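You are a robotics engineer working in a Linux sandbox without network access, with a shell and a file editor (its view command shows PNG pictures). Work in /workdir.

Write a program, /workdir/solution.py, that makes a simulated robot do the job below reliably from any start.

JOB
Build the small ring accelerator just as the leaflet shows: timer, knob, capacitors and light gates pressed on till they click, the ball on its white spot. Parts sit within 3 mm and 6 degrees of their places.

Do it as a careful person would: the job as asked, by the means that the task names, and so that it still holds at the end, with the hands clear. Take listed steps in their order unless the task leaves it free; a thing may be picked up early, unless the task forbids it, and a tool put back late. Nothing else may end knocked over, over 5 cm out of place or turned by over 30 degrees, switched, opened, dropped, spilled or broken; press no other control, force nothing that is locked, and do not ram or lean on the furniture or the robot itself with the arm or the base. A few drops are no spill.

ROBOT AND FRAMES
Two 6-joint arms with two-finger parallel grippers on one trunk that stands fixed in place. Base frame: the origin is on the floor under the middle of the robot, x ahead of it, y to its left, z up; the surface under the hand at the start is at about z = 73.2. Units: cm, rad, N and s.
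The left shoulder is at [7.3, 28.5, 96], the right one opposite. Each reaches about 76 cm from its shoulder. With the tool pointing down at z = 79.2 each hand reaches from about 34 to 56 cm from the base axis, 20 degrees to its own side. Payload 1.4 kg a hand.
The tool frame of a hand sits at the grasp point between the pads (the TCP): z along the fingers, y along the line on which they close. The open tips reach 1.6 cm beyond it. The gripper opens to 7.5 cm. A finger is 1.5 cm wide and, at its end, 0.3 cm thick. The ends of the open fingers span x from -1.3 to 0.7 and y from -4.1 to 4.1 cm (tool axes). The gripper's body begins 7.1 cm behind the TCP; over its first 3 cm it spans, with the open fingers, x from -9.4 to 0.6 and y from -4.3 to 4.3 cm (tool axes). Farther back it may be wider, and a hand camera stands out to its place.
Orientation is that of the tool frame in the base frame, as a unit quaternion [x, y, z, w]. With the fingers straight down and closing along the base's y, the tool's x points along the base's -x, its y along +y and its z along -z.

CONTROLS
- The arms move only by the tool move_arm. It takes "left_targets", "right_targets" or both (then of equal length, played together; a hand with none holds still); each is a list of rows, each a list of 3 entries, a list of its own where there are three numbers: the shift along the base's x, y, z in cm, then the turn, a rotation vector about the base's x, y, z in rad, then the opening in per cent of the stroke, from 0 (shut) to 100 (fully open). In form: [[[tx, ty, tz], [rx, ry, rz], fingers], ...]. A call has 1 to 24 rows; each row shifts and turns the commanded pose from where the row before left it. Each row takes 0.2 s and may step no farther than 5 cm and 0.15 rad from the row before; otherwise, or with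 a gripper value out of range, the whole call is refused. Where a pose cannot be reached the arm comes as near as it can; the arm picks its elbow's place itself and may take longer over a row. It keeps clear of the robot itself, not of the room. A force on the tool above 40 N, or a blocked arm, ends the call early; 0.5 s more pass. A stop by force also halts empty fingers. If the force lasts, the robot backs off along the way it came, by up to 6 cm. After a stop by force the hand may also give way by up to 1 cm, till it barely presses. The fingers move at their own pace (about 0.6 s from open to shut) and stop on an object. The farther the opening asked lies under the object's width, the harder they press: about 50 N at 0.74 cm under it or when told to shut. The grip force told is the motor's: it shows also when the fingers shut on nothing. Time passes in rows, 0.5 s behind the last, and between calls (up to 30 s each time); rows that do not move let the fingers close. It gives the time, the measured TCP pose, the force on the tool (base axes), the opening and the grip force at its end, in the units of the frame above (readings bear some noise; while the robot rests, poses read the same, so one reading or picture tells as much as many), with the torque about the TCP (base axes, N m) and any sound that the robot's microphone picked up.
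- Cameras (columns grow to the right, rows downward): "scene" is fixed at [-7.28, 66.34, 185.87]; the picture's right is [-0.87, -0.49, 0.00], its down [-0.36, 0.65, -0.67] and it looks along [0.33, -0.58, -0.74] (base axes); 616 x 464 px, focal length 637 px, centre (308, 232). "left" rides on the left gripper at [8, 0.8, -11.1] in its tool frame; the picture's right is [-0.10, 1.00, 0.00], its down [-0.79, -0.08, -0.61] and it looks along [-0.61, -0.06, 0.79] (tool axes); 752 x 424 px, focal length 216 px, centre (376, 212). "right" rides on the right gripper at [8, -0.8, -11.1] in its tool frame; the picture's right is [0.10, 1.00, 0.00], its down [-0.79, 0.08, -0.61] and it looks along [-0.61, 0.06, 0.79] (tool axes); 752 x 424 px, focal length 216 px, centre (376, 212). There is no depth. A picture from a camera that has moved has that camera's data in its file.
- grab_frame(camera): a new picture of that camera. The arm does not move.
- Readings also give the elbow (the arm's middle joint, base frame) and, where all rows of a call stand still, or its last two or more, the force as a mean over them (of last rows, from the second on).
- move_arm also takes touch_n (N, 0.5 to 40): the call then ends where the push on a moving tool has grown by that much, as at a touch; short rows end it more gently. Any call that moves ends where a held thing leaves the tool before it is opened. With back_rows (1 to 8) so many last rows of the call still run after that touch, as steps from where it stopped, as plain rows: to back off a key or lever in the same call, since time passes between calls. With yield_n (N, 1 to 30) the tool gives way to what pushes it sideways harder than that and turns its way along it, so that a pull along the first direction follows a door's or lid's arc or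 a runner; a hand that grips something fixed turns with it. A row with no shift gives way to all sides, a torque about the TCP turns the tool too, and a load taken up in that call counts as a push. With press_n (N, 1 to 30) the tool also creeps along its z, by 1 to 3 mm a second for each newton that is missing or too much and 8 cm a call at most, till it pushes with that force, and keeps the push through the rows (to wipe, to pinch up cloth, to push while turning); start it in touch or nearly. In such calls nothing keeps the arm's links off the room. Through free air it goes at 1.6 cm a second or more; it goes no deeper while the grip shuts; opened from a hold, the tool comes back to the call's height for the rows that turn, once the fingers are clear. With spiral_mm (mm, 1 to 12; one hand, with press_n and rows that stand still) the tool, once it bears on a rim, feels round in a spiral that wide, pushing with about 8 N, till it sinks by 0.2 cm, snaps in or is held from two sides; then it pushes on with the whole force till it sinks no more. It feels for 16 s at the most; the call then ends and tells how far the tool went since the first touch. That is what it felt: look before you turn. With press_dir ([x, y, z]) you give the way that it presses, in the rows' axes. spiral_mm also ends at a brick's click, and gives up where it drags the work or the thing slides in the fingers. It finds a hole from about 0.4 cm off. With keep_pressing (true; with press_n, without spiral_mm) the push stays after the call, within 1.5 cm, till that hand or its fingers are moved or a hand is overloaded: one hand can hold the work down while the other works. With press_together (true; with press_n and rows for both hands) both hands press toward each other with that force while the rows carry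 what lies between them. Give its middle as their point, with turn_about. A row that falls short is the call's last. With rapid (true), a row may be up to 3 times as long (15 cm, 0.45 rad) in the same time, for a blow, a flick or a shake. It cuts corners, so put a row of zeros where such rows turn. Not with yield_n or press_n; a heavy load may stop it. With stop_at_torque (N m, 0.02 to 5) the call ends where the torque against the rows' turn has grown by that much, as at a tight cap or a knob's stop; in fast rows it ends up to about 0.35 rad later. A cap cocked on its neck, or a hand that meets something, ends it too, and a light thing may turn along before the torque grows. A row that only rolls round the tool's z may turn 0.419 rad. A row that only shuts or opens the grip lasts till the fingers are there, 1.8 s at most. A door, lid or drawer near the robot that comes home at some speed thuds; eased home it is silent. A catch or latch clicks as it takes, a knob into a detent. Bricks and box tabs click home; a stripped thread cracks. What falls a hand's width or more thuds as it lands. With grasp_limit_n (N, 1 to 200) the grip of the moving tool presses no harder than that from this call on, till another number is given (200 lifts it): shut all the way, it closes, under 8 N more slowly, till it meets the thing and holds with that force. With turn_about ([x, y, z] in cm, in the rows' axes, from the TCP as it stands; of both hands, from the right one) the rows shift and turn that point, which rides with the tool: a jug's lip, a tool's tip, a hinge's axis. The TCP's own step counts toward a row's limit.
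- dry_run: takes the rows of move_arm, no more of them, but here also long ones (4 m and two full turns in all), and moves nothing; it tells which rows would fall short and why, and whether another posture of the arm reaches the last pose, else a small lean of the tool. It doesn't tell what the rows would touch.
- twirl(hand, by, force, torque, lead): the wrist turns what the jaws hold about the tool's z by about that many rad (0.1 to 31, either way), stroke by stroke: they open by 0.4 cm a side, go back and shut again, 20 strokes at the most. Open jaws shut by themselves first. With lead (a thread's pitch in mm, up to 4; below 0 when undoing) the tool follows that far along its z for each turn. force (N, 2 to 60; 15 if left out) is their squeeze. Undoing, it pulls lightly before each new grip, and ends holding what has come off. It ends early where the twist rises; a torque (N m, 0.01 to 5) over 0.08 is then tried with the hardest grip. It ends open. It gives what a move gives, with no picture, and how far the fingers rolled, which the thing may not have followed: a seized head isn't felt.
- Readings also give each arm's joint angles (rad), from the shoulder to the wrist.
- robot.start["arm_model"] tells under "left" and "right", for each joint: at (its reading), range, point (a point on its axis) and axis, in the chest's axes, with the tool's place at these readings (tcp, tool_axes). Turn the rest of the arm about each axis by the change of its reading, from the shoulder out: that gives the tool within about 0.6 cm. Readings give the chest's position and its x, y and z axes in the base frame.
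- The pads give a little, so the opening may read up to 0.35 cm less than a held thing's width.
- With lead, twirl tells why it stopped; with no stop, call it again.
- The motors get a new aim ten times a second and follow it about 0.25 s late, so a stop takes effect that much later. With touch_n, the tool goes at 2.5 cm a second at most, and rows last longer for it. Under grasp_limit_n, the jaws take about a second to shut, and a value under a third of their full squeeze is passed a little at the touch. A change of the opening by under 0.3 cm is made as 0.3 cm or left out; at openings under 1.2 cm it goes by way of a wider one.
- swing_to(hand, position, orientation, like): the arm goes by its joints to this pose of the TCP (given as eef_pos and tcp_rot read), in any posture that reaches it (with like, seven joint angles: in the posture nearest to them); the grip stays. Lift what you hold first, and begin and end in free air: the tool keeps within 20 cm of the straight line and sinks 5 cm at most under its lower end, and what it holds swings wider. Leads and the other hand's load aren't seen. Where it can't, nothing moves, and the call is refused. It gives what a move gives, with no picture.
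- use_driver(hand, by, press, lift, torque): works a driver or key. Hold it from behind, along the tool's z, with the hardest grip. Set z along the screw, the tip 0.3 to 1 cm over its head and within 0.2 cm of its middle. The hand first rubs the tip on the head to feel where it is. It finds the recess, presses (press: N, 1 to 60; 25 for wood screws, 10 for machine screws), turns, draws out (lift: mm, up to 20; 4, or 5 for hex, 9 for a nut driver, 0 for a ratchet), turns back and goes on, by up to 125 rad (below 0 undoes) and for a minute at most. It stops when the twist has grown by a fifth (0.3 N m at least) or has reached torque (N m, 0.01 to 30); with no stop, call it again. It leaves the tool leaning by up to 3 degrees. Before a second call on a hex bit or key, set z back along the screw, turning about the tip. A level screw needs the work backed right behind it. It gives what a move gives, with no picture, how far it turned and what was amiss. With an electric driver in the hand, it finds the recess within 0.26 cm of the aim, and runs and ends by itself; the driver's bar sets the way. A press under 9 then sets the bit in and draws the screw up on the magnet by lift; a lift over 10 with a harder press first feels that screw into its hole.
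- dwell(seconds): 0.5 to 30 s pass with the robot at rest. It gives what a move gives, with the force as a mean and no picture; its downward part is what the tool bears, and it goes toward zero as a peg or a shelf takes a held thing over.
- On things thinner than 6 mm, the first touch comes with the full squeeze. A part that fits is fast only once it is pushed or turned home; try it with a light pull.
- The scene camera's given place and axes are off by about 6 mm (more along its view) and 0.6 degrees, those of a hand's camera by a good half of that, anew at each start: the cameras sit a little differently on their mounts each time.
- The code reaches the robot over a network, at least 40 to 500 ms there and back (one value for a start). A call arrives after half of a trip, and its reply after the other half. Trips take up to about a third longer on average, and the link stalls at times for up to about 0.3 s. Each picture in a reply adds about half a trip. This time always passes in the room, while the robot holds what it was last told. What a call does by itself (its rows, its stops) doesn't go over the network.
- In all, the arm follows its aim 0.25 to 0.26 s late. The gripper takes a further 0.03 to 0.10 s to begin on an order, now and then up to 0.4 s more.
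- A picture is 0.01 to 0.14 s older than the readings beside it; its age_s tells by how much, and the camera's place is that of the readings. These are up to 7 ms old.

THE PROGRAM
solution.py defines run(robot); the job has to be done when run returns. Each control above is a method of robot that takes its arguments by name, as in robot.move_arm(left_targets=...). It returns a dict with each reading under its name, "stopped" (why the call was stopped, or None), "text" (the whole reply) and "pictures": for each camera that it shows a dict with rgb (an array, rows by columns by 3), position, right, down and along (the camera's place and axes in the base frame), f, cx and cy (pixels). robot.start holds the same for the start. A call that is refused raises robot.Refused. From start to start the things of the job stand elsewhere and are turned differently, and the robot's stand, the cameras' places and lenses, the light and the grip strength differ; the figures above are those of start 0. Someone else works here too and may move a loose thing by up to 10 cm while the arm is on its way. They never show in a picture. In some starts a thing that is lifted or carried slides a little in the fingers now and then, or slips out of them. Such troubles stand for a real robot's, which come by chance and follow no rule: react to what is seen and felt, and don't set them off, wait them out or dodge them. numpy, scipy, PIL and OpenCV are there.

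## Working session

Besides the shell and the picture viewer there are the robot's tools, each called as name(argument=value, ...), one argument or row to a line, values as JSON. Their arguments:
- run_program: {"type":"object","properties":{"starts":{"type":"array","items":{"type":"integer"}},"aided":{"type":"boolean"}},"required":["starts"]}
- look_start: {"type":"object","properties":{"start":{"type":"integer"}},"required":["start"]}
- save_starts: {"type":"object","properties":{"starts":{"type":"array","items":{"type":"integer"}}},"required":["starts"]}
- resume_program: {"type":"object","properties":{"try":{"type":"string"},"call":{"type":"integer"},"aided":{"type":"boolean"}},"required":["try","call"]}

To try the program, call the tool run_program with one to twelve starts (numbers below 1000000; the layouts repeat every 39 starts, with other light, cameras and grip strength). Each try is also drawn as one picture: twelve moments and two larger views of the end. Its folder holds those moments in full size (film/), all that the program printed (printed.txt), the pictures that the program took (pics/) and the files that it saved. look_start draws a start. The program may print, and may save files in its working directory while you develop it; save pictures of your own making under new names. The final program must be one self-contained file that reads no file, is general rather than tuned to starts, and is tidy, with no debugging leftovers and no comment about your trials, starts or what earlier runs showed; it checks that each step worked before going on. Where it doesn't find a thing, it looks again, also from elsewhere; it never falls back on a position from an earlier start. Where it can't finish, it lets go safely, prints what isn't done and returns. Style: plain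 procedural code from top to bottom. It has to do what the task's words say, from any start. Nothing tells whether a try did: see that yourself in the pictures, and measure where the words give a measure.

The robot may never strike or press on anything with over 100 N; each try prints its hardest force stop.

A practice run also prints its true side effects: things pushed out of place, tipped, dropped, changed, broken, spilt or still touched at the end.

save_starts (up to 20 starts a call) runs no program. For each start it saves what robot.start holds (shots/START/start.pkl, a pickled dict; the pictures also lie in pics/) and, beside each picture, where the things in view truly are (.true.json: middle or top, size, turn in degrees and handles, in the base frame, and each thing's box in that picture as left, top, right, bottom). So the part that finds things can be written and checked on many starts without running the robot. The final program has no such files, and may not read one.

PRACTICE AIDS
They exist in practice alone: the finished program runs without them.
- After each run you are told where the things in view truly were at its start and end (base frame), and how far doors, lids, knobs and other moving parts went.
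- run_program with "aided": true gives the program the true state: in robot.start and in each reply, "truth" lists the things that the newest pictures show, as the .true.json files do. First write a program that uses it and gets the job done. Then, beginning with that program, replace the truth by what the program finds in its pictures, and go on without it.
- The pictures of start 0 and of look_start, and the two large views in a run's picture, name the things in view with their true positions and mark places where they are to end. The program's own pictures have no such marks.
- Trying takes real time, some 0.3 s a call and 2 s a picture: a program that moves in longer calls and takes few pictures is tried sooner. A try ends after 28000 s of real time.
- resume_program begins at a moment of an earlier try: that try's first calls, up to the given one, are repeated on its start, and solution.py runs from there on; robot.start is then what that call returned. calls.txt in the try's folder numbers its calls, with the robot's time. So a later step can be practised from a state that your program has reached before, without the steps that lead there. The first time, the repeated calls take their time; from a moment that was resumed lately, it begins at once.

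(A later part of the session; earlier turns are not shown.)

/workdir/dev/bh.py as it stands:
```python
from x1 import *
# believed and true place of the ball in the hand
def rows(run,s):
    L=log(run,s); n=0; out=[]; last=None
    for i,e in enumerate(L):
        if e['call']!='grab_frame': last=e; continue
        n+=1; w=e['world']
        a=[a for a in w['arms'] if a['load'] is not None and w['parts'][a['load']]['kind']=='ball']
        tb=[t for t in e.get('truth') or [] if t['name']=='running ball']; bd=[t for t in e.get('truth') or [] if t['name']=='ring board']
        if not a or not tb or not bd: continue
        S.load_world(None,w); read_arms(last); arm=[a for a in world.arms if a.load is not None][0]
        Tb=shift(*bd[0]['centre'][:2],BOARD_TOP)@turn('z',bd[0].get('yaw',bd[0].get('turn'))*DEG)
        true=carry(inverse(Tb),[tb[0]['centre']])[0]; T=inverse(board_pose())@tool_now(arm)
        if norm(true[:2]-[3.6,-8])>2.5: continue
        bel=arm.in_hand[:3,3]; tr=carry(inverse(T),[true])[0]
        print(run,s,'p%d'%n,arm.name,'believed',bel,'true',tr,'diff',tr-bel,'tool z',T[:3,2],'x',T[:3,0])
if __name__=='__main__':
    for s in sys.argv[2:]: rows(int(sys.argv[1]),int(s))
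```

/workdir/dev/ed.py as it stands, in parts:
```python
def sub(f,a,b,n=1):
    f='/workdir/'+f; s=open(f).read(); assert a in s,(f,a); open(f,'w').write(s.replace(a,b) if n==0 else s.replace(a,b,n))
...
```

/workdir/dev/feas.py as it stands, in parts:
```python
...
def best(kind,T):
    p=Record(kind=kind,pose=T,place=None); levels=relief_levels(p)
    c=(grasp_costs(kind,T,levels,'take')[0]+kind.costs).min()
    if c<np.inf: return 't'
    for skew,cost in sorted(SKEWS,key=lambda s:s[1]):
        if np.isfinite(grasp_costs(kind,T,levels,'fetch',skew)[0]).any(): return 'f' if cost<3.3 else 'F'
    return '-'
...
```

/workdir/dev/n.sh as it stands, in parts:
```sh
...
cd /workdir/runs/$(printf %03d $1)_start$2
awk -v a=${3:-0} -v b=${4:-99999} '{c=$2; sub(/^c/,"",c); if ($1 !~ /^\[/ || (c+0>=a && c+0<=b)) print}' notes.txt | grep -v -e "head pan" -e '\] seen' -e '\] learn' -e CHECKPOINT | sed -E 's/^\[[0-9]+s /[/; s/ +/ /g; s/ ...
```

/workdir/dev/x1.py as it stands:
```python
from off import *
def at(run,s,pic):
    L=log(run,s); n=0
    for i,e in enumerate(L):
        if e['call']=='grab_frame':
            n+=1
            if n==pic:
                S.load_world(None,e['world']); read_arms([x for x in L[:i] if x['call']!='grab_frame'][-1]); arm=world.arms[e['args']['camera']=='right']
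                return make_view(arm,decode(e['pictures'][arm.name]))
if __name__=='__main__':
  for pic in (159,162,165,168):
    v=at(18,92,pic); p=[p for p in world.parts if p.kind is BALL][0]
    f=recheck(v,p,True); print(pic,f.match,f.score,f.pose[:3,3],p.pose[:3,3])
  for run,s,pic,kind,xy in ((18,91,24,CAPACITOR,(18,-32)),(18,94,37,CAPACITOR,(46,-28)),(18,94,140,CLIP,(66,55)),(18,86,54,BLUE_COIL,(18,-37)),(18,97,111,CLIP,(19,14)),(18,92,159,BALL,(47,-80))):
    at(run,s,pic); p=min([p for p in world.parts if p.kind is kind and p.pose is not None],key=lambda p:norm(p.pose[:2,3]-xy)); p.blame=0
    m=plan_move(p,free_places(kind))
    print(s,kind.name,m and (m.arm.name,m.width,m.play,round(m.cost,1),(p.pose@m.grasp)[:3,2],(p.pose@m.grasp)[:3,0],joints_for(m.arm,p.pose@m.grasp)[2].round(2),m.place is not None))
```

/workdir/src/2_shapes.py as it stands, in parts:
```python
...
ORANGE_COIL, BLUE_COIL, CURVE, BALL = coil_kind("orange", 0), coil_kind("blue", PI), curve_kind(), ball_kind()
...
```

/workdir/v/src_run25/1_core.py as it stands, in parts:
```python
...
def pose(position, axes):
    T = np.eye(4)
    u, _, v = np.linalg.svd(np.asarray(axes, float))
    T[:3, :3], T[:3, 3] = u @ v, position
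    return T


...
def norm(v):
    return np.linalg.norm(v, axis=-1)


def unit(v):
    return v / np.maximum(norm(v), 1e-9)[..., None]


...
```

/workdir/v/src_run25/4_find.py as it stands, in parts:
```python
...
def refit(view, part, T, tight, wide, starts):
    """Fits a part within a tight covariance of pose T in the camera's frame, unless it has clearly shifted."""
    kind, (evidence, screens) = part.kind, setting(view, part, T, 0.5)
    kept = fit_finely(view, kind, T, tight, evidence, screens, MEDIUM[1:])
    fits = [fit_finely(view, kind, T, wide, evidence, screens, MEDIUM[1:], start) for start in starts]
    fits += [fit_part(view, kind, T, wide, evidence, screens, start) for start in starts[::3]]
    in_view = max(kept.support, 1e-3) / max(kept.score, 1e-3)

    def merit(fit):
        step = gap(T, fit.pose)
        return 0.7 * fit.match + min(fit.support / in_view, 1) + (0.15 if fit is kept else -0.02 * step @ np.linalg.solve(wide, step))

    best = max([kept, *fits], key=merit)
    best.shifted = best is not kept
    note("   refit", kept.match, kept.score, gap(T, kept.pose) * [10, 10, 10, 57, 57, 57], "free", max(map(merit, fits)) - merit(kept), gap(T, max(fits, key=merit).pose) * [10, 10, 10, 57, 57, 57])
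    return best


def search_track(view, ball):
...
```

run_program(
  starts=[98,2,36,35,20,31],
  aided=true,
)

```text
start 98: the program ran to its end; ended at 616 s after 543 calls; force stops 0; side effects: none; picture: runs/029_start98/film.png
truly, at the start (base frame, cm): ring board middle [34.6, -29.0, 74.7], turned 97.0 degrees; track curve middle [22.5, -0.3, 74.5], turned 10.0 degrees; track curve middle [31.4, 1.1, 74.5], turned -3.0 degrees; track curve middle [39.0, 1.8, 74.5], turned 2.0 degrees; track curve middle [49.7, 3.9, 74.5], turned 3.0 degrees; orange coil stage middle [38.9, -58.9, 75.6], turned -82.0 degrees; blue coil stage middle [22.7, -56.0, 75.6], turned -70.0 degrees; lock clip middle [20.7, 14.6, 74.9], turned 143.0 degrees; lock clip middle [47.7, 17.5, 74.9], turned -104.0 degrees; lock clip middle [35.9, 14.5, 74.9], turned 149.0 degrees; lock clip middle [30.1, 15.9, 74.9], turned -50.0 degrees; lock clip middle [58.3, 7.7, 74.7], turned -49.0 degrees; lock clip middle [53.4, 21.3, 74.8], turned 162.0 degrees; running ball middle [45.4, -76.4, 73.9], turned -148.0 degrees; light gate middle [36.2, -77.6, 73.9], turned -131.0 degrees; light gate middle [54.6, -65.9, 73.9], turned 84.0 degrees
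truly, at the end (base frame, cm): ring board middle [34.6, -29.1, 74.7], turned 97.0 degrees; track curve middle [22.5, -0.3, 74.5], turned 10.0 degrees; track curve middle [31.4, 1.1, 74.5], turned -3.0 degrees; track curve middle [39.0, 1.8, 74.5], turned 2.0 degrees; track curve middle [49.7, 3.9, 74.5], turned 3.0 degrees; orange coil stage middle [43.2, -28.1, 76.7], turned 97.0 degrees; blue coil stage middle [22.7, -56.0, 75.6], turned -70.0 degrees; lock clip middle [20.7, 14.6, 74.9], turned 143.0 degrees; lock clip middle [47.7, 17.5, 74.9], turned -104.0 degrees; lock clip middle [35.9, 14.5, 74.9], turned 149.0 degrees; lock clip middle [30.1, 15.9, 74.9], turned -50.0 degrees; lock clip middle [58.3, 7.7, 74.7], turned -49.0 degrees; lock clip middle [53.4, 21.3, 74.8], turned 162.0 degrees; running ball middle [20.2, -80.7, 73.7], turned 39.0 degrees; light gate middle [36.2, -77.6, 73.9], turned -131.0 degrees; light gate middle [54.6, -65.9, 73.9], turned 84.0 degrees

start 2: the program ran to its end; ended at 783 s after 582 calls; force stops 0; side effects: none; picture: runs/029_start2/film.png
truly, at the start (base frame, cm): ring board middle [41.9, -13.5, 74.7], turned 179.0 degrees; track curve middle [28.1, 10.1, 74.5], turned -172.0 degrees; track curve middle [37.4, 12.5, 74.5], turned 2.0 degrees; track curve middle [45.3, 15.3, 74.5], turned 1.0 degrees; track curve middle [52.9, 14.1, 74.5], turned 2.0 degrees; orange coil stage middle [35.8, -44.8, 75.6], turned -103.0 degrees; blue coil stage middle [52.3, -33.0, 75.6], turned -155.0 degrees; lock clip middle [23.9, 22.9, 74.9], turned -100.0 degrees; lock clip middle [61.6, 29.4, 74.8], turned 53.0 degrees; lock clip middle [63.2, 8.5, 74.7], turned 102.0 degrees; lock clip middle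 [46.8, 29.5, 74.9], turned 148.0 degrees; lock clip middle [35.2, 28.0, 74.9], turned 11.0 degrees; lock clip middle [26.9, 30.4, 74.9], turned 174.0 degrees; running ball middle [62.0, -59.2, 73.7], turned 102.0 degrees; light gate middle [29.2, -33.1, 73.9], turned -68.0 degrees; light gate middle [31.5, -63.4, 73.9], turned 72.0 degrees
truly, at the end (base frame, cm): ring board middle [41.9, -13.5, 74.7], turned 179.0 degrees; track curve middle [28.1, 10.1, 74.5], turned -172.0 degrees; track curve middle [37.4, 12.5, 74.5], turned 2.0 degrees; track curve middle [45.3, 15.3, 74.5], turned 1.0 degrees; track curve middle [52.9, 14.1, 74.5], turned 2.0 degrees; orange coil stage middle [42.1, -4.9, 76.7], turned 179.0 degrees; blue coil stage middle [52.3, -33.0, 75.6], turned -155.0 degrees; lock clip middle [23.9, 22.9, 74.9], turned -100.0 degrees; lock clip middle [61.6, 29.4, 74.8], turned 53.0 degrees; lock clip middle [63.2, 8.5, 74.7], turned 102.0 degrees; lock clip middle [46.8, 29.5, 74.9], turned 148.0 degrees; lock clip middle [35.2, 28.0, 74.9], turned 11.0 degrees; lock clip middle [26.9, 30.4, 74.9], turned 174.0 degrees; running ball middle [39.8, -5.5, 76.9], turned 38.0 degrees; light gate middle [29.2, -33.1, 73.9], turned -68.0 degrees; light gate middle [31.5, -63.4, 73.9], turned 72.0 degrees

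start 36: the program ran to its end; ended at 432 s after 393 calls; force stops 0; side effects: none; picture: runs/029_start36/film.png
truly, at the start (base frame, cm): ring board middle [37.3, -19.6, 74.7], turned -86.0 degrees; track curve middle [20.7, 9.2, 74.5], turned 5.0 degrees; track curve middle [29.7, 12.5, 74.5], turned -6.0 degrees; track curve middle [39.2, 13.1, 74.5], turned 6.0 degrees; track curve middle [52.9, 13.3, 74.5], turned -47.0 degrees; orange coil stage middle [23.7, -49.9, 75.6], turned -77.0 degrees; blue coil stage middle [46.7, -47.8, 75.6], turned -93.0 degrees; lock clip middle [30.9, 31.9, 74.7], turned 20.0 degrees; lock clip middle [19.4, -10.6, 74.9], turned 38.0 degrees; lock clip middle [21.0, 24.0, 74.9], turned -67.0 degrees; lock clip middle [26.6, 24.2, 74.9], turned -67.0 degrees; lock clip middle [55.2, 28.9, 74.9], turned 34.0 degrees; lock clip middle [36.4, 33.8, 74.7], turned -84.0 degrees; running ball middle [57.2, -49.8, 73.7], turned -175.0 degrees; light gate middle [55.9, -56.1, 73.9], turned 2.0 degrees; light gate middle [41.1, -62.4, 73.9], turned 99.0 degrees
truly, at the end (base frame, cm): ring board middle [37.3, -19.5, 74.7], turned -86.0 degrees; track curve middle [20.7, 9.2, 74.5], turned 5.0 degrees; track curve middle [29.7, 12.5, 74.5], turned -6.0 degrees; track curve middle [39.2, 13.1, 74.5], turned 6.0 degrees; track curve middle [52.9, 13.3, 74.5], turned -47.0 degrees; orange coil stage middle [28.6, -20.1, 76.7], turned -86.0 degrees; blue coil stage middle [46.7, -47.8, 75.6], turned -93.0 degrees; lock clip middle [30.9, 31.9, 74.7], turned 20.0 degrees; lock clip middle [19.4, -10.6, 74.9], turned 38.0 degrees; lock clip middle [21.0, 24.0, 74.9], turned -67.0 degrees; lock clip middle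 [26.6, 24.2, 74.9], turned -67.0 degrees; lock clip middle [55.2, 28.9, 74.9], turned 34.0 degrees; lock clip middle [36.4, 33.8, 74.7], turned -84.0 degrees; light gate middle [55.9, -56.4, 73.9], turned -2.0 degrees; light gate middle [41.1, -62.4, 73.9], turned 99.0 degrees; film capacitor middle [37.7, -55.0, 74.3], turned 50.0 degrees

start 35: the program ran to its end; ended at 658 s after 426 calls; force stops 0; side effects: none; picture: runs/029_start35/film.png
truly, at the start (base frame, cm): ring board middle [40.5, -17.7, 74.7], turned -88.0 degrees; track curve middle [22.5, 11.7, 74.5], turned -174.0 degrees; track curve middle [30.8, 14.0, 74.5], turned 4.0 degrees; track curve middle [40.0, 10.9, 74.5], turned 6.0 degrees; track curve middle [48.1, 16.0, 74.5], turned -2.0 degrees; orange coil stage middle [27.6, -62.1, 75.6], turned -126.0 degrees; blue coil stage middle [29.2, -48.0, 75.6], turned 35.0 degrees; lock clip middle [33.1, 32.9, 74.7], turned -58.0 degrees; lock clip middle [22.2, 30.3, 74.8], turned -78.0 degrees; lock clip middle [54.3, 11.7, 74.9], turned 63.0 degrees; lock clip middle [45.7, 31.7, 74.8], turned 67.0 degrees; lock clip middle [58.9, 30.3, 74.7], turned -57.0 degrees; lock clip middle [38.4, 22.8, 74.9], turned 45.0 degrees; running ball middle [19.5, -59.6, 73.9], turned 121.0 degrees; light gate middle [38.4, -67.7, 73.9], turned -107.0 degrees; light gate middle [58.0, -48.6, 73.7], turned -58.0 degrees
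truly, at the end (base frame, cm): ring board middle [40.5, -17.7, 74.7], turned -88.0 degrees; track curve middle [22.5, 11.7, 74.5], turned -174.0 degrees; track curve middle [30.8, 14.0, 74.5], turned 4.0 degrees; track curve middle [40.0, 10.9, 74.5], turned 6.0 degrees; track curve middle [48.1, 16.0, 74.5], turned -2.0 degrees; orange coil stage middle [31.8, -18.1, 76.7], turned -88.0 degrees; blue coil stage middle [29.2, -48.0, 75.6], turned 35.0 degrees; lock clip middle [33.1, 32.9, 74.7], turned -58.0 degrees; lock clip middle [22.2, 30.3, 74.8], turned -78.0 degrees; lock clip middle [54.3, 11.7, 74.9], turned 63.0 degrees; lock clip middle [45.7, 31.7, 74.8], turned 67.0 degrees; lock clip middle [58.9, 30.3, 74.7], turned -57.0 degrees; lock clip middle [38.4, 22.8, 74.9], turned 45.0 degrees; running ball middle [32.6, -21.6, 76.9], turned 166.0 degrees; light gate middle [38.4, -67.7, 73.9], turned -107.0 degrees; light gate middle [58.0, -48.6, 73.7], turned -58.0 degrees

start 20: the program ran to its end; ended at 495 s after 382 calls; force stops 0; side effects: none; picture: runs/029_start20/film.png
truly, at the start (base frame, cm): ring board middle [34.6, -29.0, 74.7], turned 97.0 degrees; track curve middle [22.5, -0.3, 74.5], turned 10.0 degrees; track curve middle [31.4, 1.1, 74.5], turned -3.0 degrees; track curve middle [39.0, 1.8, 74.5], turned 2.0 degrees; track curve middle [49.7, 3.9, 74.5], turned 3.0 degrees; orange coil stage middle [38.9, -58.9, 75.6], turned -82.0 degrees; blue coil stage middle [22.7, -56.0, 75.6], turned -70.0 degrees; lock clip middle [20.7, 14.6, 74.9], turned 143.0 degrees; lock clip middle [47.7, 17.5, 74.9], turned -104.0 degrees; lock clip middle [35.9, 14.5, 74.9], turned 149.0 degrees; lock clip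 middle [30.1, 15.9, 74.9], turned -50.0 degrees; lock clip middle [58.3, 7.7, 74.7], turned -49.0 degrees; lock clip middle [53.4, 21.3, 74.8], turned 162.0 degrees; running ball middle [45.4, -76.4, 73.9], turned -148.0 degrees; light gate middle [36.2, -77.6, 73.9], turned -131.0 degrees; light gate middle [54.6, -65.9, 73.9], turned 84.0 degrees
truly, at the end (base frame, cm): ring board middle [34.6, -29.0, 74.7], turned 97.0 degrees; track curve middle [22.5, -0.3, 74.5], turned 10.0 degrees; track curve middle [31.4, 1.1, 74.5], turned -3.0 degrees; track curve middle [39.0, 1.8, 74.5], turned 2.0 degrees; track curve middle [49.7, 3.9, 74.5], turned 3.0 degrees; orange coil stage middle [43.2, -28.0, 76.7], turned 97.0 degrees; blue coil stage middle [22.7, -56.0, 75.6], turned -70.0 degrees; lock clip middle [20.7, 14.6, 74.9], turned 143.0 degrees; lock clip middle [47.7, 17.5, 74.9], turned -104.0 degrees; lock clip middle [35.9, 14.5, 74.9], turned 149.0 degrees; lock clip middle [30.1, 15.9, 74.9], turned -50.0 degrees; lock clip middle [58.3, 7.7, 74.7], turned -49.0 degrees; lock clip middle [53.4, 21.3, 74.8], turned 162.0 degrees; light gate middle [36.2, -77.6, 73.9], turned -131.0 degrees; light gate middle [54.6, -65.9, 73.9], turned 84.0 degrees; film capacitor middle [47.5, -63.9, 74.3], turned -37.0 degrees

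start 31: the program ran to its end; ended at 681 s after 557 calls; force stops 0; side effects: none; picture: runs/029_start31/film.png
truly, at the start (base frame, cm): ring board middle [39.3, -29.0, 74.7], turned -82.0 degrees; track curve middle [23.9, 2.0, 74.5], turned -3.0 degrees; track curve middle [31.2, 4.0, 74.5], turned -1.0 degrees; track curve middle [39.3, -0.3, 74.5], turned -7.0 degrees; track curve middle [49.2, 0.5, 74.5], turned 172.0 degrees; orange coil stage middle [47.8, -55.9, 75.6], turned 0.0 degrees; blue coil stage middle [24.8, -56.6, 75.6], turned -96.0 degrees; lock clip middle [54.0, 14.3, 74.9], turned 74.0 degrees; lock clip middle [19.5, 19.6, 74.9], turned -157.0 degrees; lock clip middle [39.6, 22.0, 74.8], turned 45.0 degrees; lock clip middle [44.7, 13.2, 74.9], turned -36.0 degrees; lock clip middle [36.0, 15.1, 74.9], turned 36.0 degrees; lock clip middle [29.3, 18.4, 74.9], turned -47.0 degrees; running ball middle [55.5, -73.8, 73.9], turned 11.0 degrees; light gate middle [38.2, -68.8, 73.9], turned 9.0 degrees; light gate middle [23.4, -65.2, 73.9], turned -1.0 degrees
truly, at the end (base frame, cm): ring board middle [39.3, -29.0, 74.7], turned -82.0 degrees; track curve middle [23.9, 2.0, 74.5], turned -3.0 degrees; track curve middle [31.2, 4.0, 74.5], turned -1.0 degrees; track curve middle [39.3, -0.3, 74.5], turned -7.0 degrees; track curve middle [49.2, 0.5, 74.5], turned 172.0 degrees; orange coil stage middle [30.7, -30.2, 76.7], turned -81.0 degrees; blue coil stage middle [24.8, -56.6, 75.6], turned -96.0 degrees; lock clip middle [54.0, 14.3, 74.9], turned 74.0 degrees; lock clip middle [19.5, 19.6, 74.9], turned -157.0 degrees; lock clip middle [39.6, 22.0, 74.8], turned 45.0 degrees; lock clip middle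 [44.7, 13.2, 74.9], turned -36.0 degrees; lock clip middle [36.0, 15.1, 74.9], turned 36.0 degrees; lock clip middle [29.3, 18.4, 74.9], turned -47.0 degrees; running ball middle [29.5, -7.8, 73.9], turned -143.0 degrees; light gate middle [38.2, -68.8, 73.9], turned 9.0 degrees; light gate middle [23.4, -65.2, 73.9], turned -1.0 degrees
```

```bash
cd /workdir; for s in 98 2 36 35 20 31; do echo "== $s"; grep -a "MOVE\|TROUBLE\|SLID\|caged\|in track" runs/029_start$s/notes.txt | grep -av "orange\|MOVE awkward" | sed -E 's/\[([0-9]*)s c[0-9]* /[/; s/ +/ /g; s/\[ /[/g' | awk '/MOVE ball/{f=1} f' | awk '/caged/{c=$4 " " $5 " " $6; getline; print "   ", $0, "| caged", c; next} /TROUBLE|placed/{print substr($0,1,150)}' ; done; grep -a nudged runs/029_start2/notes.txt | head -6
```

```text
== 98
    [p33] in track (0.55, 0.86, array([3.55, -8.02, 2.62])) | caged [-0.38 1.32 -4.39
[p33] SLID placed True [[42.0, -24.5, 76.9]] [42.52 -24.67 76.82]
    [p42] in track (0.57, 0.73, array([3.79, -7.96, 2.62])) | caged [-0.53 -0.15 -4.97
[p42] SLID placed True [[42.2, -24.5, 76.9]] [42.53 -24.66 76.82]
    [p51] in track (0.55, 0.8, array([3.58, -8.03, 2.62])) | caged [-0.31 0.4 -8.7
[p51] SLID placed True [[42.1, -24.6, 76.9]] [42.53 -24.65 76.82]
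[p65] TROUBLE the part does not go onto its place
[p65] TROUBLE in recovery there is no room to set the part down
[p66] TROUBLE in recovery the hand would come down before the part
[p68] TROUBLE the grasp does not suit the part as it lies
    [p74] in track (0.5, 0.87, array([3. , -8.03, 2.62])) | caged [0.23 5.38 -10.95
[p75] TROUBLE the ball does not lie on its spot
    [p80] in track (0.57, 0.7, array([3.65, -7.99, 2.62])) | caged [0.5 0.07 -1.82
[p80] SLID placed True [[42.2, -24.6, 76.9]] [42.55 -24.66 76.82]
== 2
    [p37] in track (0.47, 0.91, array([3.47, -8.01, 2.62])) | caged [0.62 -0.85 -12.31
[p37] SLID placed True [[38.4, -5.4, 76.9]] [39.08 -5.18 76.82]
    [p46] in track (0.53, 0.87, array([3.46, -7.98, 2.62])) | caged [1.08 0.2 -5.41
[p46] SLID placed True [[38.4, -5.5, 76.9]] [39.09 -5.17 76.82]
[p48] TROUBLE the fingers have not shut on the part [[39.8, -5.5, 76.9]]
[p49] TROUBLE the part is not where it was [[39.8, -5.5, 76.9]]
[p79] TROUBLE the part is not where it was
[p91] TROUBLE the part is not where it was
[p103] TROUBLE the part is not where it was
[p174] TROUBLE the part is not where it was
[p176] TROUBLE no grasp suits the part
[p177] TROUBLE no grasp suits the part
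[p179] TROUBLE no grasp suits the part
[p180] TROUBLE no grasp suits the part
[p180] SLID placed False [[39.8, -5.5, 76.9]] [39.1 -5.15 76.82]
== 36
    [p33] in track (0.53, 0.82, array([3.57, -7.97, 2.62])) | caged [1.03 -0.18 -4.52
[p33] SLID placed True [[29.6, -23.6, 76.9]] [29.55 -23.88 76.82]
    [p42] in track (0.55, 0.85, array([3.61, -7.97, 2.62])) | caged [-1.11 0.68 -10.84
[p42] SLID placed True [[29.6, -23.6, 76.9]] [29.54 -23.88 76.82]
    [p52] in track (0.55, 0.88, array([3.64, -8.01, 2.62])) | caged [-0.34 -0.61 -12.1
[p52] SLID placed True [[29.5, -23.7, 76.9]] [29.54 -23.88 76.82]
    [p62] in track (0.6, 0.85, array([3.62, -7.97, 2.62])) | caged [-1.89 -0.34 -6.81
[p62] SLID placed True [[29.6, -23.6, 76.9]] [29.53 -23.87 76.82]
== 35
    [p33] in track (0.58, 0.86, array([3.59, -7.97, 2.62])) | caged [1.05 0.08 -8.11
[p33] SLID placed True [[32.6, -21.6, 76.9]] [32.01 -21.4 76.82]
[p34] TROUBLE the part is not where it was [[32.6, -21.6, 76.9]]
[p80] TROUBLE the part is not where it was
[p143] TROUBLE the grasp does not suit the part as it lies
    [p148] in track (0.53, 0.83, array([3.81, -7.96, 2.62])) | caged [-0.68 0. 0.27
[p148] SLID placed True [[32.6, -21.6, 76.9]] [32.01 -21.4 76.82]
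== 20
    [p33] in track (0.56, 0.81, array([3.56, -8.04, 2.62])) | caged [-1.19 -0.33 -11.33
[p33] SLID placed True [[42.1, -24.6, 76.9]] [42.55 -24.67 76.82]
    [p44] in track (0.55, 0.8, array([3.58, -8.04, 2.62])) | caged [-0.05 -0.04 -10.14
[p44] SLID placed True [[42.1, -24.6, 76.9]] [42.55 -24.67 76.82]
    [p53] in track (0.57, 0.84, array([3.57, -8.02, 2.62])) | caged [0.01 0.58 -7.1
[p53] SLID placed True [[42.1, -24.6, 76.9]] [42.56 -24.67 76.82]
    [p62] in track (0.58, 0.87, array([3.54, -8.04, 2.62])) | caged [0.82 -0.24 -8.32
[p62] SLID placed True [[42.1, -24.6, 76.9]] [42.57 -24.67 76.82]
== 31
[p39] TROUBLE the part does not show between the fingers
[p40] TROUBLE the grasp does not suit the part as it lies
    [p48] in track (0.57, 0.86, array([3.58, -8. , 2.62])) | caged [0.11 -0.74 -12.25
[p48] SLID placed True [[32.0, -33.7, 76.9]] [31.39 -34.04 76.82]
    [p58] in track (0.55, 0.8, array([3.58, -7.99, 2.62])) | caged [1.28 -0.28 -10.32
[p58] SLID placed True [[31.9, -33.7, 76.9]] [31.38 -34.04 76.82]
    [p68] in track (0.57, 0.92, array([3.56, -7.97, 2.62])) | caged [-1.06 1.11 -3.6
[p68] SLID placed True [[32.0, -33.7, 76.9]] [31.39 -34.04 76.82]
    [p77] in track (0.58, 0.73, array([3.8 , -7.94, 2.62])) | caged [0.81 -0.09 -11.79
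[p77] SLID placed True [[31.9, -33.7, 76.9]] [31.38 -34.04 76.82]
[p80] TROUBLE the hand would come down before the part [[58.0, -10.8, 75.5]]
[p83] TROUBLE there is no room to set the part down [[29.6, -7.7, 73.9]]
[p83] TROUBLE in recovery there is no room to set the part down
[p86] TROUBLE there is no room to set the part down [[29.6, -7.8, 73.9]]
[p86] TROUBLE in recovery there is no room to set the part down
[357s c163 p36]   nudged 1.68 0.0
[362s c165 p36]   nudged 1.39 0.2
[366s c167 p36]   nudged 1.68 0.0
[508s c240 p45]   nudged 1.69 0.0
[512s c242 p45]   nudged 1.34 2.5
[516s c244 p45]   nudged 1.74 0.0
```

```bash
cd /workdir; grep -n "drop" src/*.py | grep -v "drop = \|\* drop\|- drop\|-drop"; grep -n "def make_kind" -A22 src/2_shapes.py; f(){ awk -v a=$2 -v b=$3 '{p=$3; gsub(/[p\]]/,"",p); if (p+0>=a && p+0<=b) print}' runs/029_start$1/notes.txt | grep -av "   lower\|   rise\|learn\|CHECK\|recheck\|seen\|settle" | sed -E 's/^\[[0-9]+s /[/; s/ +/ /g; s/\[ /[/g' | cut -c1-150; }; f 98 55 74;  cd dev; python bh.py 29 98 | cut -c1-175 | sed 's/  */ /g' | tail -12
```

```text
src/2_shapes.py:286:              clicks=False, drop=0.0, berth=0.0, squeeze=200):
src/2_shapes.py:290:    It may be let go up to drop above its place, and is kept a berth along its x while it passes its neighbours.
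src/2_shapes.py:299:                  clicks=clicks, drop=drop, berth=berth, squeeze=squeeze)
src/2_shapes.py:330:    kind = make_kind("ball", "pale", ball_shape(), (0, 0, 0), [], [white_spot], 24, drop=0.85, squeeze=7)
src/4_find.py:337:    # A part that has been dropped may lie on others, and is looked for where its colour stands out from theirs.
src/6_plan.py:117:    ends = [board_pose() @ shift(z=0.7 * kind.drop) @ place for place in places]
src/7_act.py:461:    size, hover, seated = 0.8 * kind.radius, kind.engage + kind.drop + 0.35, kind.drop + 0.3
src/7_act.py:496:    """Lets the ball drop into the track between the barely opened fingers, which then nudge it to the middle."""
285:def make_kind(name, colour, shape, middle, grasps, places, turns=1, downs=((0, 0, -1),), rims=(0.0,),
286-              clicks=False, drop=0.0, berth=0.0, squeeze=200):
287-    """A kind of part.
288-
289-    It looks the same after so many turns about z. Off its mark, it comes to rest on a rim, so high above its place.
290-    It may be let go up to drop above its place, and is kept a berth along its x while it passes its neighbours.
291-    The squeeze on it is limited to so many newtons.
292-    """
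293-    others = [down for down in np.r_[np.eye(3), -np.eye(3)[2 * (turns > 1):]] if tuple(down) not in downs]
294-    tools, widths, costs = (np.array(column) for column in zip(*grasps)) if grasps else ([], [], [])
295-    return Record(name=name, colour=colour, shape=shape, middle=np.array(middle, float), places=places,
296-                  tools=tools, widths=widths, costs=costs, twins=turn("z", np.arange(turns) * 2 * PI / turns),
297-                  rests=np.array([rest_pose(shape, middle, down) for down in [*downs, *others]]), usual_rests=len(downs),
298-                  radius=norm(np.concatenate(shape.solids) - middle).max(), rims=np.array(rims), engage=max(rims),
299-                  clicks=clicks, drop=drop, berth=berth, squeeze=squeeze)
300-
301-
302-def coil_kind(colour, yaw):
303-    grasps = (pinches("y", 4.6, [(0, 0, 2.9)]) + pinches("y", 3.2, [(-3.1, 0, 1.8), (3.1, 0, 1.8)], 1.5)
304-              + pinches("z", 4.6, [(0, 0, 2.6)], 1))
305-    return make_kind(colour + " coil", colour, coil_shape(), (0, -0.1, 2.0), grasps, [turn("z", yaw) @ shift(y=-8)], rims=[PIN_HEIGHT])
306-
307-
[c303 p55] found ball [57.18 -36.22 73.7 ] 0.77
[c303 p55] MOVE ball right [57.18 -36.22 73.7 ] 1.4 1.0 to [42.53 -24.65 77.42] True 10.7 [0.77 0. -0.64]
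[c316 p57] refit 0.69 0.48 [-1.29 -0.05 1.04 0. 0. -0.31] free -0.16 [1.52 0.84 0.83 -0. 0. 0. ]
[c316 p57] SLID touch 0.02 0.21 -0.06 0.79 [-2.1 0.3 0.9]
[c317 p57] shut 1.27 11.6 [0.99 0.73 7.15 -0.41 -0.71 -0.26]
[c319 p58] refit 0.4 0.48 [-0.22 -0.62 -0.37 -0.19 0.02 0.06] free 0.29 [-1.55 -0.45 -2.83 -0.03 -0.54 0.07]
[c319 p58] SLID [-1.55 -0.45 -2.83 -0.03 -0.54 0.07]
[c323 p59] refit 0.53 0.72 [-3.52 -0.18 0.52 0.02 -0.36 -1.65] free -0.14 [-3.16 -0.25 0.48 -0.05 -0.19 3.57]
[c333 p59] held at [0.7 -0.18 -15.98 0.22 0.1 0.09] False
[c335 p60] refit 0.52 0.73 [-3.7 -0.15 0.63 0.02 -0.38 -1.05] free -0.14 [-4.12 -0.2 0.67 -0.03 -0.16 1.6 ]
[c335 p60] stuck [1.62 -0.28 -16.25 -0.02 -0.65 -0.26]
[c341 p60] held at [0.57 -0.44 -15.61 0.05 -0.11 -0.04] False
[c343 p61] refit 0.53 0.72 [-3.86 -0.15 0.72 0.02 -0.48 -0.99] free -0.15 [-4.49 -0.2 0.83 -0.02 0.02 1.6 ]
[c343 p61] stuck [3.67 0.53 -16.14 0.12 -0.57 -0.11]
[c348 p62] refit 0.5 0.71 [-3.71 -0.11 0.79 0.02 -0.3 -0.79] free -0.14 [-4.37 -0.17 0.86 -0.01 -0.25 0.23]
[c358 p62] held at [-1.08 0.1 -15.1 0.12 0.12 -0.03] False
[c360 p63] refit 0.51 0.73 [-3.24 -0.08 0.86 -0.04 -0.56 3.05] free -0.16 [-4.57 -0.09 1.05 -0.05 -0.86 4.34]
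[c360 p63] stuck [-1.09 0.14 -15.38 -2.76 -2.08 -1.56]
[c362 p64] refit 0.51 0.75 [-3.62 -0.04 1. 0. -0.38 0.58] free -0.13 [-4.64 -0.06 1.19 -0.04 -0.56 4.37]
[c372 p64] held at [1.06 -0.07 -14.52 0.11 -0.23 0.16] False
[c374 p65] refit 0.52 0.77 [-3.64 -0.06 0.99 0.01 -0.37 0.29] free -0.16 [-4.77 -0.09 1.16 -0.01 -0.38 1.42]
[c374 p65] stuck [1.27 -0.08 -15.57 0.38 -0. 0.35]
[c375 p65] TROUBLE the part does not go onto its place
[c377 p65] TROUBLE in recovery there is no room to set the part down
[c379 p66] refit 0.36 0.63 [-2.83 0.02 0.04 0. -0.17 0.57] free -0.1 [1.72 -0.57 -0.78 -0.19 -0.05 -3.66]
[c379 p66] TROUBLE in recovery the hand would come down before the part
[c390 p67] in track None
[c390 p67] found ball [57.71 -35.96 73.7 ] 0.83
[c390 p67] MOVE ball right [57.71 -35.96 73.7 ] 1.4 1.0 to [42.54 -24.65 77.42] True 9.62 [0.77 0. -0.64]
[c392 p68] TROUBLE the grasp does not suit the part as it lies
[c396 p68] MOVE ball right [57.67 -35.96 73.71] 1.4 1.0 to [42.55 -24.65 77.42] True 35.83 [0.77 0. -0.64]
[c411 p70] refit 0.59 0.6 [2.1 -0.07 -1.32 0. -0. 0.08] free -0.11 [1.68 -1.76 0.14 0. 0. 0.01]
[c411 p70] SLID touch -0.06 0.12 0.3 0.31 [-2. -0.5 1.2]
[c420 p71] refit 0.51 0.54 [-0.87 0.42 0.38 -0. -0. 0.03] free 0.03 [2.33 1.99 0.67 -0. 0. 0. ]
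[c420 p71] SLID touch 0.0 0.17 0.05 0.63 [2.6 0.2 -1.5]
[c421 p71] shut 1.29 7.1 [-3.07 -0.64 9.98 -0.02 -0.63 -0.11]
[c423 p72] refit 0.54 0.56 [-0.5 0.06 -0.36 -0. 0.06 0.04] free 0.1 [-2.9 0.08 -1.52 -0.02 -0.23 0.06]
[c423 p72] SLID [-2.9 0.08 -1.52 -0.02 -0.23 0.06]
[c427 p73] refit 0.64 0.64 [-1.06 0.15 0.04 -0.02 -0.03 0.01] free -0.09 [3.91 0.46 -1.88 0.1 -1.6 4.74]
[c437 p73] held at [0.22 -0.22 -11.83 -0.08 -0.04 -0.25] False
[c438 p73] circled 0.35 [0.38 0.42 -13.18 0.32 -0.25 -0.08] lag [1.43 0.72 -4.87] [-1.2 -0.3 5.3]
[c439 p73] circled 0.47 [0.12 -0.33 -13.01 -0.15 0.07 0.01] lag [1.54 0.38 -3.3 ] [1.9 0.3 5. ]
[c440 p73] circled 0.59 [-0.75 0.2 -12.76 -0.13 0.19 0.23] lag [0.78 0.58 -3.24] [-1.8 -0.7 4.7]
[c441 p73] circled 0.71 [-1.2 -0.71 -13.04 0.03 0.32 -0.42] lag [-0.4 -0.11 -3.75] [2.2 0.1 4.9]
[c442 p73] circled 0.83 [2.73 -1.83 -10.62 -0.56 -1.14 -0.01] lag [2.3 -1.98 -1.3 ] [1.7 1.2 3.5]
[c442 p73] felt [2.73 -1.83 -10.62 -0.56 -1.14 -0.01] False [1.7 1.2 3.5]
[c451 p73] nudged 1.67 0.1
[c453 p73] nudged 1.39 0.3
[c455 p73] nudged 1.67 0.1
[c455 p73] caged 1.67 [0.23 5.38 -10.95 1.26 0.11 -0.68]
[c464 p74] in track (0.5, 0.87, array([3. , -8.03, 2.62]))
29 98 p58 right believed [0.21 0. 0.73] true [ 0.32 -0.13 1.11] diff [ 0.11 -0.13 0.38] tool z [-0.23 0.28 -0.93] x [-0.45 0.82 0.36]
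29 98 p59 right believed [ 0.53 -0.05 0.79] true [ 0.29 -0.09 1.11] diff [-0.24 -0.04 0.32] tool z [-0.24 0.3 -0.92] x [-0.45 0.81 0.38]
29 98 p60 right believed [ 0.71 -0.06 0.49] true [0.18 0.05 0.99] diff [-0.53 0.11 0.5 ] tool z [-0.22 0.31 -0.92] x [-0.46 0.8 0.38]
29 98 p61 right believed [ 0.72 -0.06 0.47] true [0.17 0.04 1.05] diff [-0.55 0.11 0.58] tool z [-0.22 0.31 -0.92] x [-0.45 0.81 0.38]
29 98 p62 right believed [ 0.72 -0.06 0.45] true [0.21 0.05 0.98] diff [-0.51 0.12 0.53] tool z [-0.22 0.3 -0.93] x [-0.45 0.81 0.37]
29 98 p63 right believed [ 0.7 -0.06 0.46] true [0.26 0.07 1.03] diff [-0.45 0.13 0.58] tool z [-0.23 0.3 -0.93] x [-0.45 0.81 0.38]
29 98 p64 right believed [ 0.67 -0.05 0.49] true [0.28 0.07 1.04] diff [-0.39 0.12 0.55] tool z [-0.23 0.31 -0.92] x [-0.45 0.81 0.38]
29 98 p65 right believed [ 0.68 -0.05 0.45] true [ 0.25 -0.07 1.01] diff [-0.44 -0.02 0.56] tool z [-0.24 0.3 -0.92] x [-0.43 0.82 0.38]
29 98 p72 right believed [0.27 0. 0.9 ] true [ 0.56 -0.02 0.66] diff [ 0.29 -0.02 -0.23] tool z [-0.06 0.33 -0.94] x [0.02 0.95 0.33]
29 98 p73 right believed [0.57 0.01 0.77] true [ 0.59 -0.16 0.59] diff [ 0.02 -0.17 -0.18] tool z [-0.06 0.34 -0.94] x [0.02 0.94 0.33]
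29 98 p78 right believed [0.03 0. 1.64] true [0. 0.05 1.52] diff [-0.03 0.05 -0.12] tool z [-0.06 0.34 -0.94] x [0.02 0.94 0.34]
29 98 p79 right believed [ 0.01 -0.03 1.5 ] true [0. 0.04 1.52] diff [-0.01 0.07 0.03] tool z [-0.06 0.35 -0.93] x [0.03 0.94 0.35]
```

```bash
cd /workdir; cat > dev/e1.py <<'E'
from ed import *
sub('src/4_find.py','''    best.shifted = best is not kept
''','''    best.shifted = best is not kept
    if kind is BALL:
        # Its outline is too faint to tell its distance.
        best.pose = pose(unit(best.pose[:3, 3]) * norm(T[:3, 3]), best.pose[:3, :3])
''')
sub('src/2_shapes.py','drop=0.85','drop=1.5')
sub('src/6_plan.py','0.7 * kind.drop','0.4 * kind.drop')
E
cd dev; python e1.py; cd ..; ./mk.sh dev/t_b.py
```

```text
2780 solution.py
```

run_program(
  starts=[98,30,33,36,21,31],
  aided=true,
)

```text
start 98: the program ran to its end; ended at 661 s after 554 calls; force stops 0; side effects: none; picture: runs/030_start98/film.png
truly, at the start (base frame, cm): ring board middle [34.6, -29.0, 74.7], turned 97.0 degrees; track curve middle [22.5, -0.3, 74.5], turned 10.0 degrees; track curve middle [31.4, 1.1, 74.5], turned -3.0 degrees; track curve middle [39.0, 1.8, 74.5], turned 2.0 degrees; track curve middle [49.7, 3.9, 74.5], turned 3.0 degrees; orange coil stage middle [38.9, -58.9, 75.6], turned -82.0 degrees; blue coil stage middle [22.7, -56.0, 75.6], turned -70.0 degrees; lock clip middle [20.7, 14.6, 74.9], turned 143.0 degrees; lock clip middle [47.7, 17.5, 74.9], turned -104.0 degrees; lock clip middle [35.9, 14.5, 74.9], turned 149.0 degrees; lock clip middle [30.1, 15.9, 74.9], turned -50.0 degrees; lock clip middle [58.3, 7.7, 74.7], turned -49.0 degrees; lock clip middle [53.4, 21.3, 74.8], turned 162.0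 degrees; running ball middle [45.4, -76.4, 73.9], turned -148.0 degrees; light gate middle [36.2, -77.6, 73.9], turned -131.0 degrees; light gate middle [54.6, -65.9, 73.9], turned 84.0 degrees
truly, at the end (base frame, cm): ring board middle [34.6, -29.0, 74.7], turned 97.0 degrees; track curve middle [22.5, -0.3, 74.5], turned 10.0 degrees; track curve middle [31.4, 1.1, 74.5], turned -3.0 degrees; track curve middle [39.0, 1.8, 74.5], turned 2.0 degrees; track curve middle [49.7, 3.9, 74.5], turned 3.0 degrees; orange coil stage middle [43.2, -28.0, 76.7], turned 97.0 degrees; blue coil stage middle [22.7, -56.0, 75.6], turned -70.0 degrees; lock clip middle [20.7, 14.6, 74.9], turned 143.0 degrees; lock clip middle [47.7, 17.5, 74.9], turned -104.0 degrees; lock clip middle [35.9, 14.5, 74.9], turned 149.0 degrees; lock clip middle [30.1, 15.9, 74.9], turned -50.0 degrees; lock clip middle [58.3, 7.7, 74.7], turned -49.0 degrees; lock clip middle [53.4, 21.3, 74.8], turned 162.0 degrees; running ball middle [20.0, -80.6, 73.7], turned -87.0 degrees; light gate middle [36.2, -77.6, 73.9], turned -131.0 degrees; light gate middle [54.6, -65.9, 73.9], turned 84.0 degrees

start 30: the program ran to its end; ended at 612 s after 444 calls; force stops 0; side effects: none; picture: runs/030_start30/film.png
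truly, at the start (base frame, cm): ring board middle [44.9, 0.5, 74.7], turned -92.0 degrees; track curve middle [32.1, 28.9, 74.5], turned 18.0 degrees; track curve middle [41.3, 30.5, 74.5], turned -2.0 degrees; track curve middle [51.0, 32.4, 74.5], turned 10.0 degrees; track curve middle [63.5, 30.2, 74.5], turned 29.0 degrees; orange coil stage middle [49.1, -31.7, 75.6], turned 1.0 degrees; blue coil stage middle [37.0, -37.1, 75.6], turned 169.0 degrees; lock clip middle [37.2, 42.6, 74.9], turned -107.0 degrees; lock clip middle [31.6, 44.0, 74.9], turned -46.0 degrees; lock clip middle [49.3, 48.5, 74.9], turned -157.0 degrees; lock clip middle [55.0, 48.5, 74.9], turned -135.0 degrees; lock clip middle [31.5, 50.4, 74.9], turned 40.0 degrees; lock clip middle [61.1, 47.0, 74.9], turned 163.0 degrees; light gate middle [44.9, -25.2, 73.9], turned -9.0 degrees; light gate middle [64.0, -9.9, 73.9], turned 28.0 degrees; film capacitor middle [48.7, -49.7, 74.3], turned -90.0 degrees
truly, at the end (base frame, cm): ring board middle [44.9, 0.5, 74.7], turned -92.0 degrees; track curve middle [32.1, 28.9, 74.5], turned 18.0 degrees; track curve middle [41.3, 30.5, 74.5], turned -2.0 degrees; track curve middle [51.0, 32.4, 74.5], turned 10.0 degrees; track curve middle [63.5, 30.2, 74.5], turned 29.0 degrees; orange coil stage middle [36.2, 0.9, 76.7], turned -92.0 degrees; blue coil stage middle [37.0, -37.1, 75.6], turned 169.0 degrees; lock clip middle [37.2, 42.6, 74.9], turned -107.0 degrees; lock clip middle [31.6, 44.0, 74.9], turned -46.0 degrees; lock clip middle [49.3, 48.5, 74.9], turned -157.0 degrees; lock clip middle [55.0, 48.5, 74.9], turned -135.0 degrees; lock clip middle [61.1, 47.0, 74.9], turned 163.0 degrees; running ball middle [67.6, 4.8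, 73.7], turned 165.0 degrees; light gate middle [44.9, -25.2, 73.9], turned -9.0 degrees; light gate middle [64.0, -9.9, 73.9], turned 28.0 degrees; film capacitor middle [48.7, -49.7, 74.3], turned -90.0 degrees

start 33: the program ran to its end; ended at 597 s after 512 calls; force stops 0; side effects: none; picture: runs/030_start33/film.png
truly, at the start (base frame, cm): ring board middle [37.1, -29.6, 74.7], turned 87.0 degrees; track curve middle [42.7, 17.7, 74.5], turned 2.0 degrees; track curve middle [30.4, 1.2, 74.5], turned -15.0 degrees; track curve middle [43.9, -1.7, 74.5], turned -14.0 degrees; track curve middle [53.2, 2.4, 74.5], turned -3.0 degrees; orange coil stage middle [26.9, -56.8, 75.6], turned -101.0 degrees; blue coil stage middle [36.7, -68.7, 75.6], turned 22.0 degrees; lock clip middle [29.3, 12.5, 74.9], turned 156.0 degrees; lock clip middle [35.2, 19.4, 74.9], turned -23.0 degrees; lock clip middle [54.2, 20.9, 74.8], turned 176.0 degrees; lock clip middle [22.5, 6.4, 74.9], turned -102.0 degrees; lock clip middle [60.1, 17.8, 74.9], turned 3.0 degrees; lock clip middle [61.0, 2.0, 74.8], turned 109.0 degrees; light gate middle [56.6, -49.0, 73.9], turned -134.0 degrees; light gate middle [51.0, -58.1, 73.9], turned -140.0 degrees; film capacitor middle [43.4, -77.4, 74.3], turned -111.0 degrees
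truly, at the end (base frame, cm): ring board middle [37.1, -29.6, 74.7], turned 87.0 degrees; track curve middle [42.7, 17.7, 74.5], turned 2.0 degrees; track curve middle [30.4, 1.2, 74.5], turned -15.0 degrees; track curve middle [43.9, -1.7, 74.5], turned -14.0 degrees; track curve middle [53.2, 2.4, 74.5], turned -3.0 degrees; orange coil stage middle [45.7, -30.0, 76.7], turned 87.0 degrees; blue coil stage middle [36.7, -68.7, 75.6], turned 22.0 degrees; lock clip middle [29.3, 12.5, 74.9], turned 156.0 degrees; lock clip middle [35.2, 19.4, 74.9], turned -23.0 degrees; lock clip middle [54.2, 20.9, 74.8], turned 176.0 degrees; lock clip middle [22.5, 6.4, 74.9], turned -102.0 degrees; lock clip middle [60.1, 17.8, 74.9], turned 3.0 degrees; lock clip middle [61.0, 2.0, 74.8], turned 109.0 degrees; running ball middle [66.6, -4.9, 73.7], turned -2.0 degrees; light gate middle [56.6, -49.0, 73.9], turned -134.0 degrees; light gate middle [51.0, -58.1, 73.9], turned -140.0 degrees

start 36: the program ran to its end; ended at 443 s after 398 calls; force stops 0; side effects: none; picture: runs/030_start36/film.png
truly, at the start (base frame, cm): ring board middle [37.3, -19.6, 74.7], turned -86.0 degrees; track curve middle [20.7, 9.2, 74.5], turned 5.0 degrees; track curve middle [29.7, 12.5, 74.5], turned -6.0 degrees; track curve middle [39.2, 13.1, 74.5], turned 6.0 degrees; track curve middle [52.9, 13.3, 74.5], turned -47.0 degrees; orange coil stage middle [23.7, -49.9, 75.6], turned -77.0 degrees; blue coil stage middle [46.7, -47.8, 75.6], turned -93.0 degrees; lock clip middle [30.9, 31.9, 74.7], turned 20.0 degrees; lock clip middle [19.4, -10.6, 74.9], turned 38.0 degrees; lock clip middle [21.0, 24.0, 74.9], turned -67.0 degrees; lock clip middle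 [26.6, 24.2, 74.9], turned -67.0 degrees; lock clip middle [55.2, 28.9, 74.9], turned 34.0 degrees; lock clip middle [36.4, 33.8, 74.7], turned -84.0 degrees; running ball middle [57.2, -49.8, 73.7], turned -175.0 degrees; light gate middle [55.9, -56.1, 73.9], turned 2.0 degrees; light gate middle [41.1, -62.4, 73.9], turned 99.0 degrees
truly, at the end (base frame, cm): ring board middle [37.3, -19.5, 74.7], turned -86.0 degrees; track curve middle [20.7, 9.2, 74.5], turned 5.0 degrees; track curve middle [29.7, 12.5, 74.5], turned -6.0 degrees; track curve middle [39.2, 13.1, 74.5], turned 6.0 degrees; track curve middle [52.9, 13.3, 74.5], turned -47.0 degrees; orange coil stage middle [28.6, -20.1, 76.7], turned -86.0 degrees; blue coil stage middle [46.7, -47.8, 75.6], turned -93.0 degrees; lock clip middle [30.9, 31.9, 74.7], turned 20.0 degrees; lock clip middle [19.4, -10.6, 74.9], turned 38.0 degrees; lock clip middle [21.0, 24.0, 74.9], turned -67.0 degrees; lock clip middle [26.6, 24.2, 74.9], turned -67.0 degrees; lock clip middle [55.2, 28.9, 74.9], turned 34.0 degrees; lock clip middle [36.4, 33.8, 74.7], turned -84.0 degrees; light gate middle [55.9, -56.1, 73.9], turned 2.0 degrees; light gate middle [41.1, -62.4, 73.9], turned 99.0 degrees; film capacitor middle [37.7, -55.0, 74.3], turned 50.0 degrees

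start 21: the program ran to its end; ended at 1020 s after 709 calls; force stops 0; side effects: none; picture: runs/030_start21/film.png
truly, at the start (base frame, cm): ring board middle [38.4, -33.8, 74.7], turned -91.0 degrees; track curve middle [21.6, -5.1, 74.5], turned 158.0 degrees; track curve middle [31.0, -6.3, 74.5], turned 1.0 degrees; track curve middle [44.3, 1.4, 74.5], turned 12.0 degrees; track curve middle [55.3, -2.7, 74.5], turned 1.0 degrees; orange coil stage middle [39.0, -63.5, 75.6], turned -177.0 degrees; blue coil stage middle [23.3, -59.0, 75.6], turned 76.0 degrees; lock clip middle [33.8, 14.6, 74.9], turned 124.0 degrees; lock clip middle [39.4, 16.7, 74.8], turned 71.0 degrees; lock clip middle [42.1, -11.1, 74.9], turned 157.0 degrees; lock clip middle [52.2, 15.4, 74.9], turned -50.0 degrees; lock clip middle [35.9, 6.5, 74.9], turned 113.0 degrees; lock clip middle [25.8, 9.0, 74.9], turned 6.0 degrees; running ball middle [57.7, -74.5, 73.7], turned -59.0 degrees; light gate middle [26.5, -73.8, 73.9], turned -29.0 degrees; light gate middle [29.8, -80.3, 73.9], turned -105.0 degrees
truly, at the end (base frame, cm): ring board middle [38.4, -33.8, 74.7], turned -91.0 degrees; track curve middle [21.6, -5.1, 74.5], turned 158.0 degrees; track curve middle [31.0, -6.3, 74.5], turned 1.0 degrees; track curve middle [44.3, 1.4, 74.5], turned 12.0 degrees; track curve middle [55.3, -2.7, 74.5], turned 1.0 degrees; orange coil stage middle [29.7, -33.7, 76.7], turned -91.0 degrees; blue coil stage middle [23.3, -59.0, 75.6], turned 76.0 degrees; lock clip middle [33.8, 14.6, 74.9], turned 124.0 degrees; lock clip middle [39.4, 16.7, 74.8], turned 71.0 degrees; lock clip middle [42.1, -11.1, 74.9], turned 157.0 degrees; lock clip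 middle [52.2, 15.4, 74.9], turned -50.0 degrees; lock clip middle [35.9, 6.5, 74.9], turned 113.0 degrees; lock clip middle [25.8, 9.0, 74.9], turned 6.0 degrees; light gate middle [26.5, -73.8, 73.9], turned -29.0 degrees; light gate middle [29.8, -80.3, 73.9], turned -105.0 degrees; film capacitor middle [41.1, -55.5, 74.3], turned -90.0 degrees

start 31: the program ran to its end; ended at 658 s after 521 calls; force stops 0; side effects: none; picture: runs/030_start31/film.png
truly, at the start (base frame, cm): ring board middle [39.3, -29.0, 74.7], turned -82.0 degrees; track curve middle [23.9, 2.0, 74.5], turned -3.0 degrees; track curve middle [31.2, 4.0, 74.5], turned -1.0 degrees; track curve middle [39.3, -0.3, 74.5], turned -7.0 degrees; track curve middle [49.2, 0.5, 74.5], turned 172.0 degrees; orange coil stage middle [47.8, -55.9, 75.6], turned 0.0 degrees; blue coil stage middle [24.8, -56.6, 75.6], turned -96.0 degrees; lock clip middle [54.0, 14.3, 74.9], turned 74.0 degrees; lock clip middle [19.5, 19.6, 74.9], turned -157.0 degrees; lock clip middle [39.6, 22.0, 74.8], turned 45.0 degrees; lock clip middle [44.7, 13.2, 74.9], turned -36.0 degrees; lock clip middle [36.0, 15.1, 74.9], turned 36.0 degrees; lock clip middle [29.3, 18.4, 74.9], turned -47.0 degrees; running ball middle [55.5, -73.8, 73.9], turned 11.0 degrees; light gate middle [38.2, -68.8, 73.9], turned 9.0 degrees; light gate middle [23.4, -65.2, 73.9], turned -1.0 degrees
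truly, at the end (base frame, cm): ring board middle [39.3, -29.0, 74.7], turned -82.0 degrees; track curve middle [23.9, 2.0, 74.5], turned -3.0 degrees; track curve middle [31.2, 4.0, 74.5], turned -1.0 degrees; track curve middle [39.3, -0.3, 74.5], turned -7.0 degrees; track curve middle [49.2, 0.5, 74.5], turned 172.0 degrees; orange coil stage middle [30.7, -30.3, 76.7], turned -82.0 degrees; blue coil stage middle [24.8, -56.6, 75.6], turned -96.0 degrees; lock clip middle [54.0, 14.3, 74.9], turned 74.0 degrees; lock clip middle [19.5, 19.6, 74.9], turned -157.0 degrees; lock clip middle [39.6, 22.0, 74.8], turned 45.0 degrees; lock clip middle [44.7, 13.2, 74.9], turned -36.0 degrees; lock clip middle [36.0, 15.1, 74.9], turned 36.0 degrees; lock clip middle [29.3, 18.4, 74.9], turned -47.0 degrees; running ball middle [30.0, -8.0, 73.9], turned 39.0 degrees; light gate middle [38.2, -68.8, 73.9], turned 9.0 degrees; light gate middle [23.4, -65.2, 73.9], turned -1.0 degrees
```

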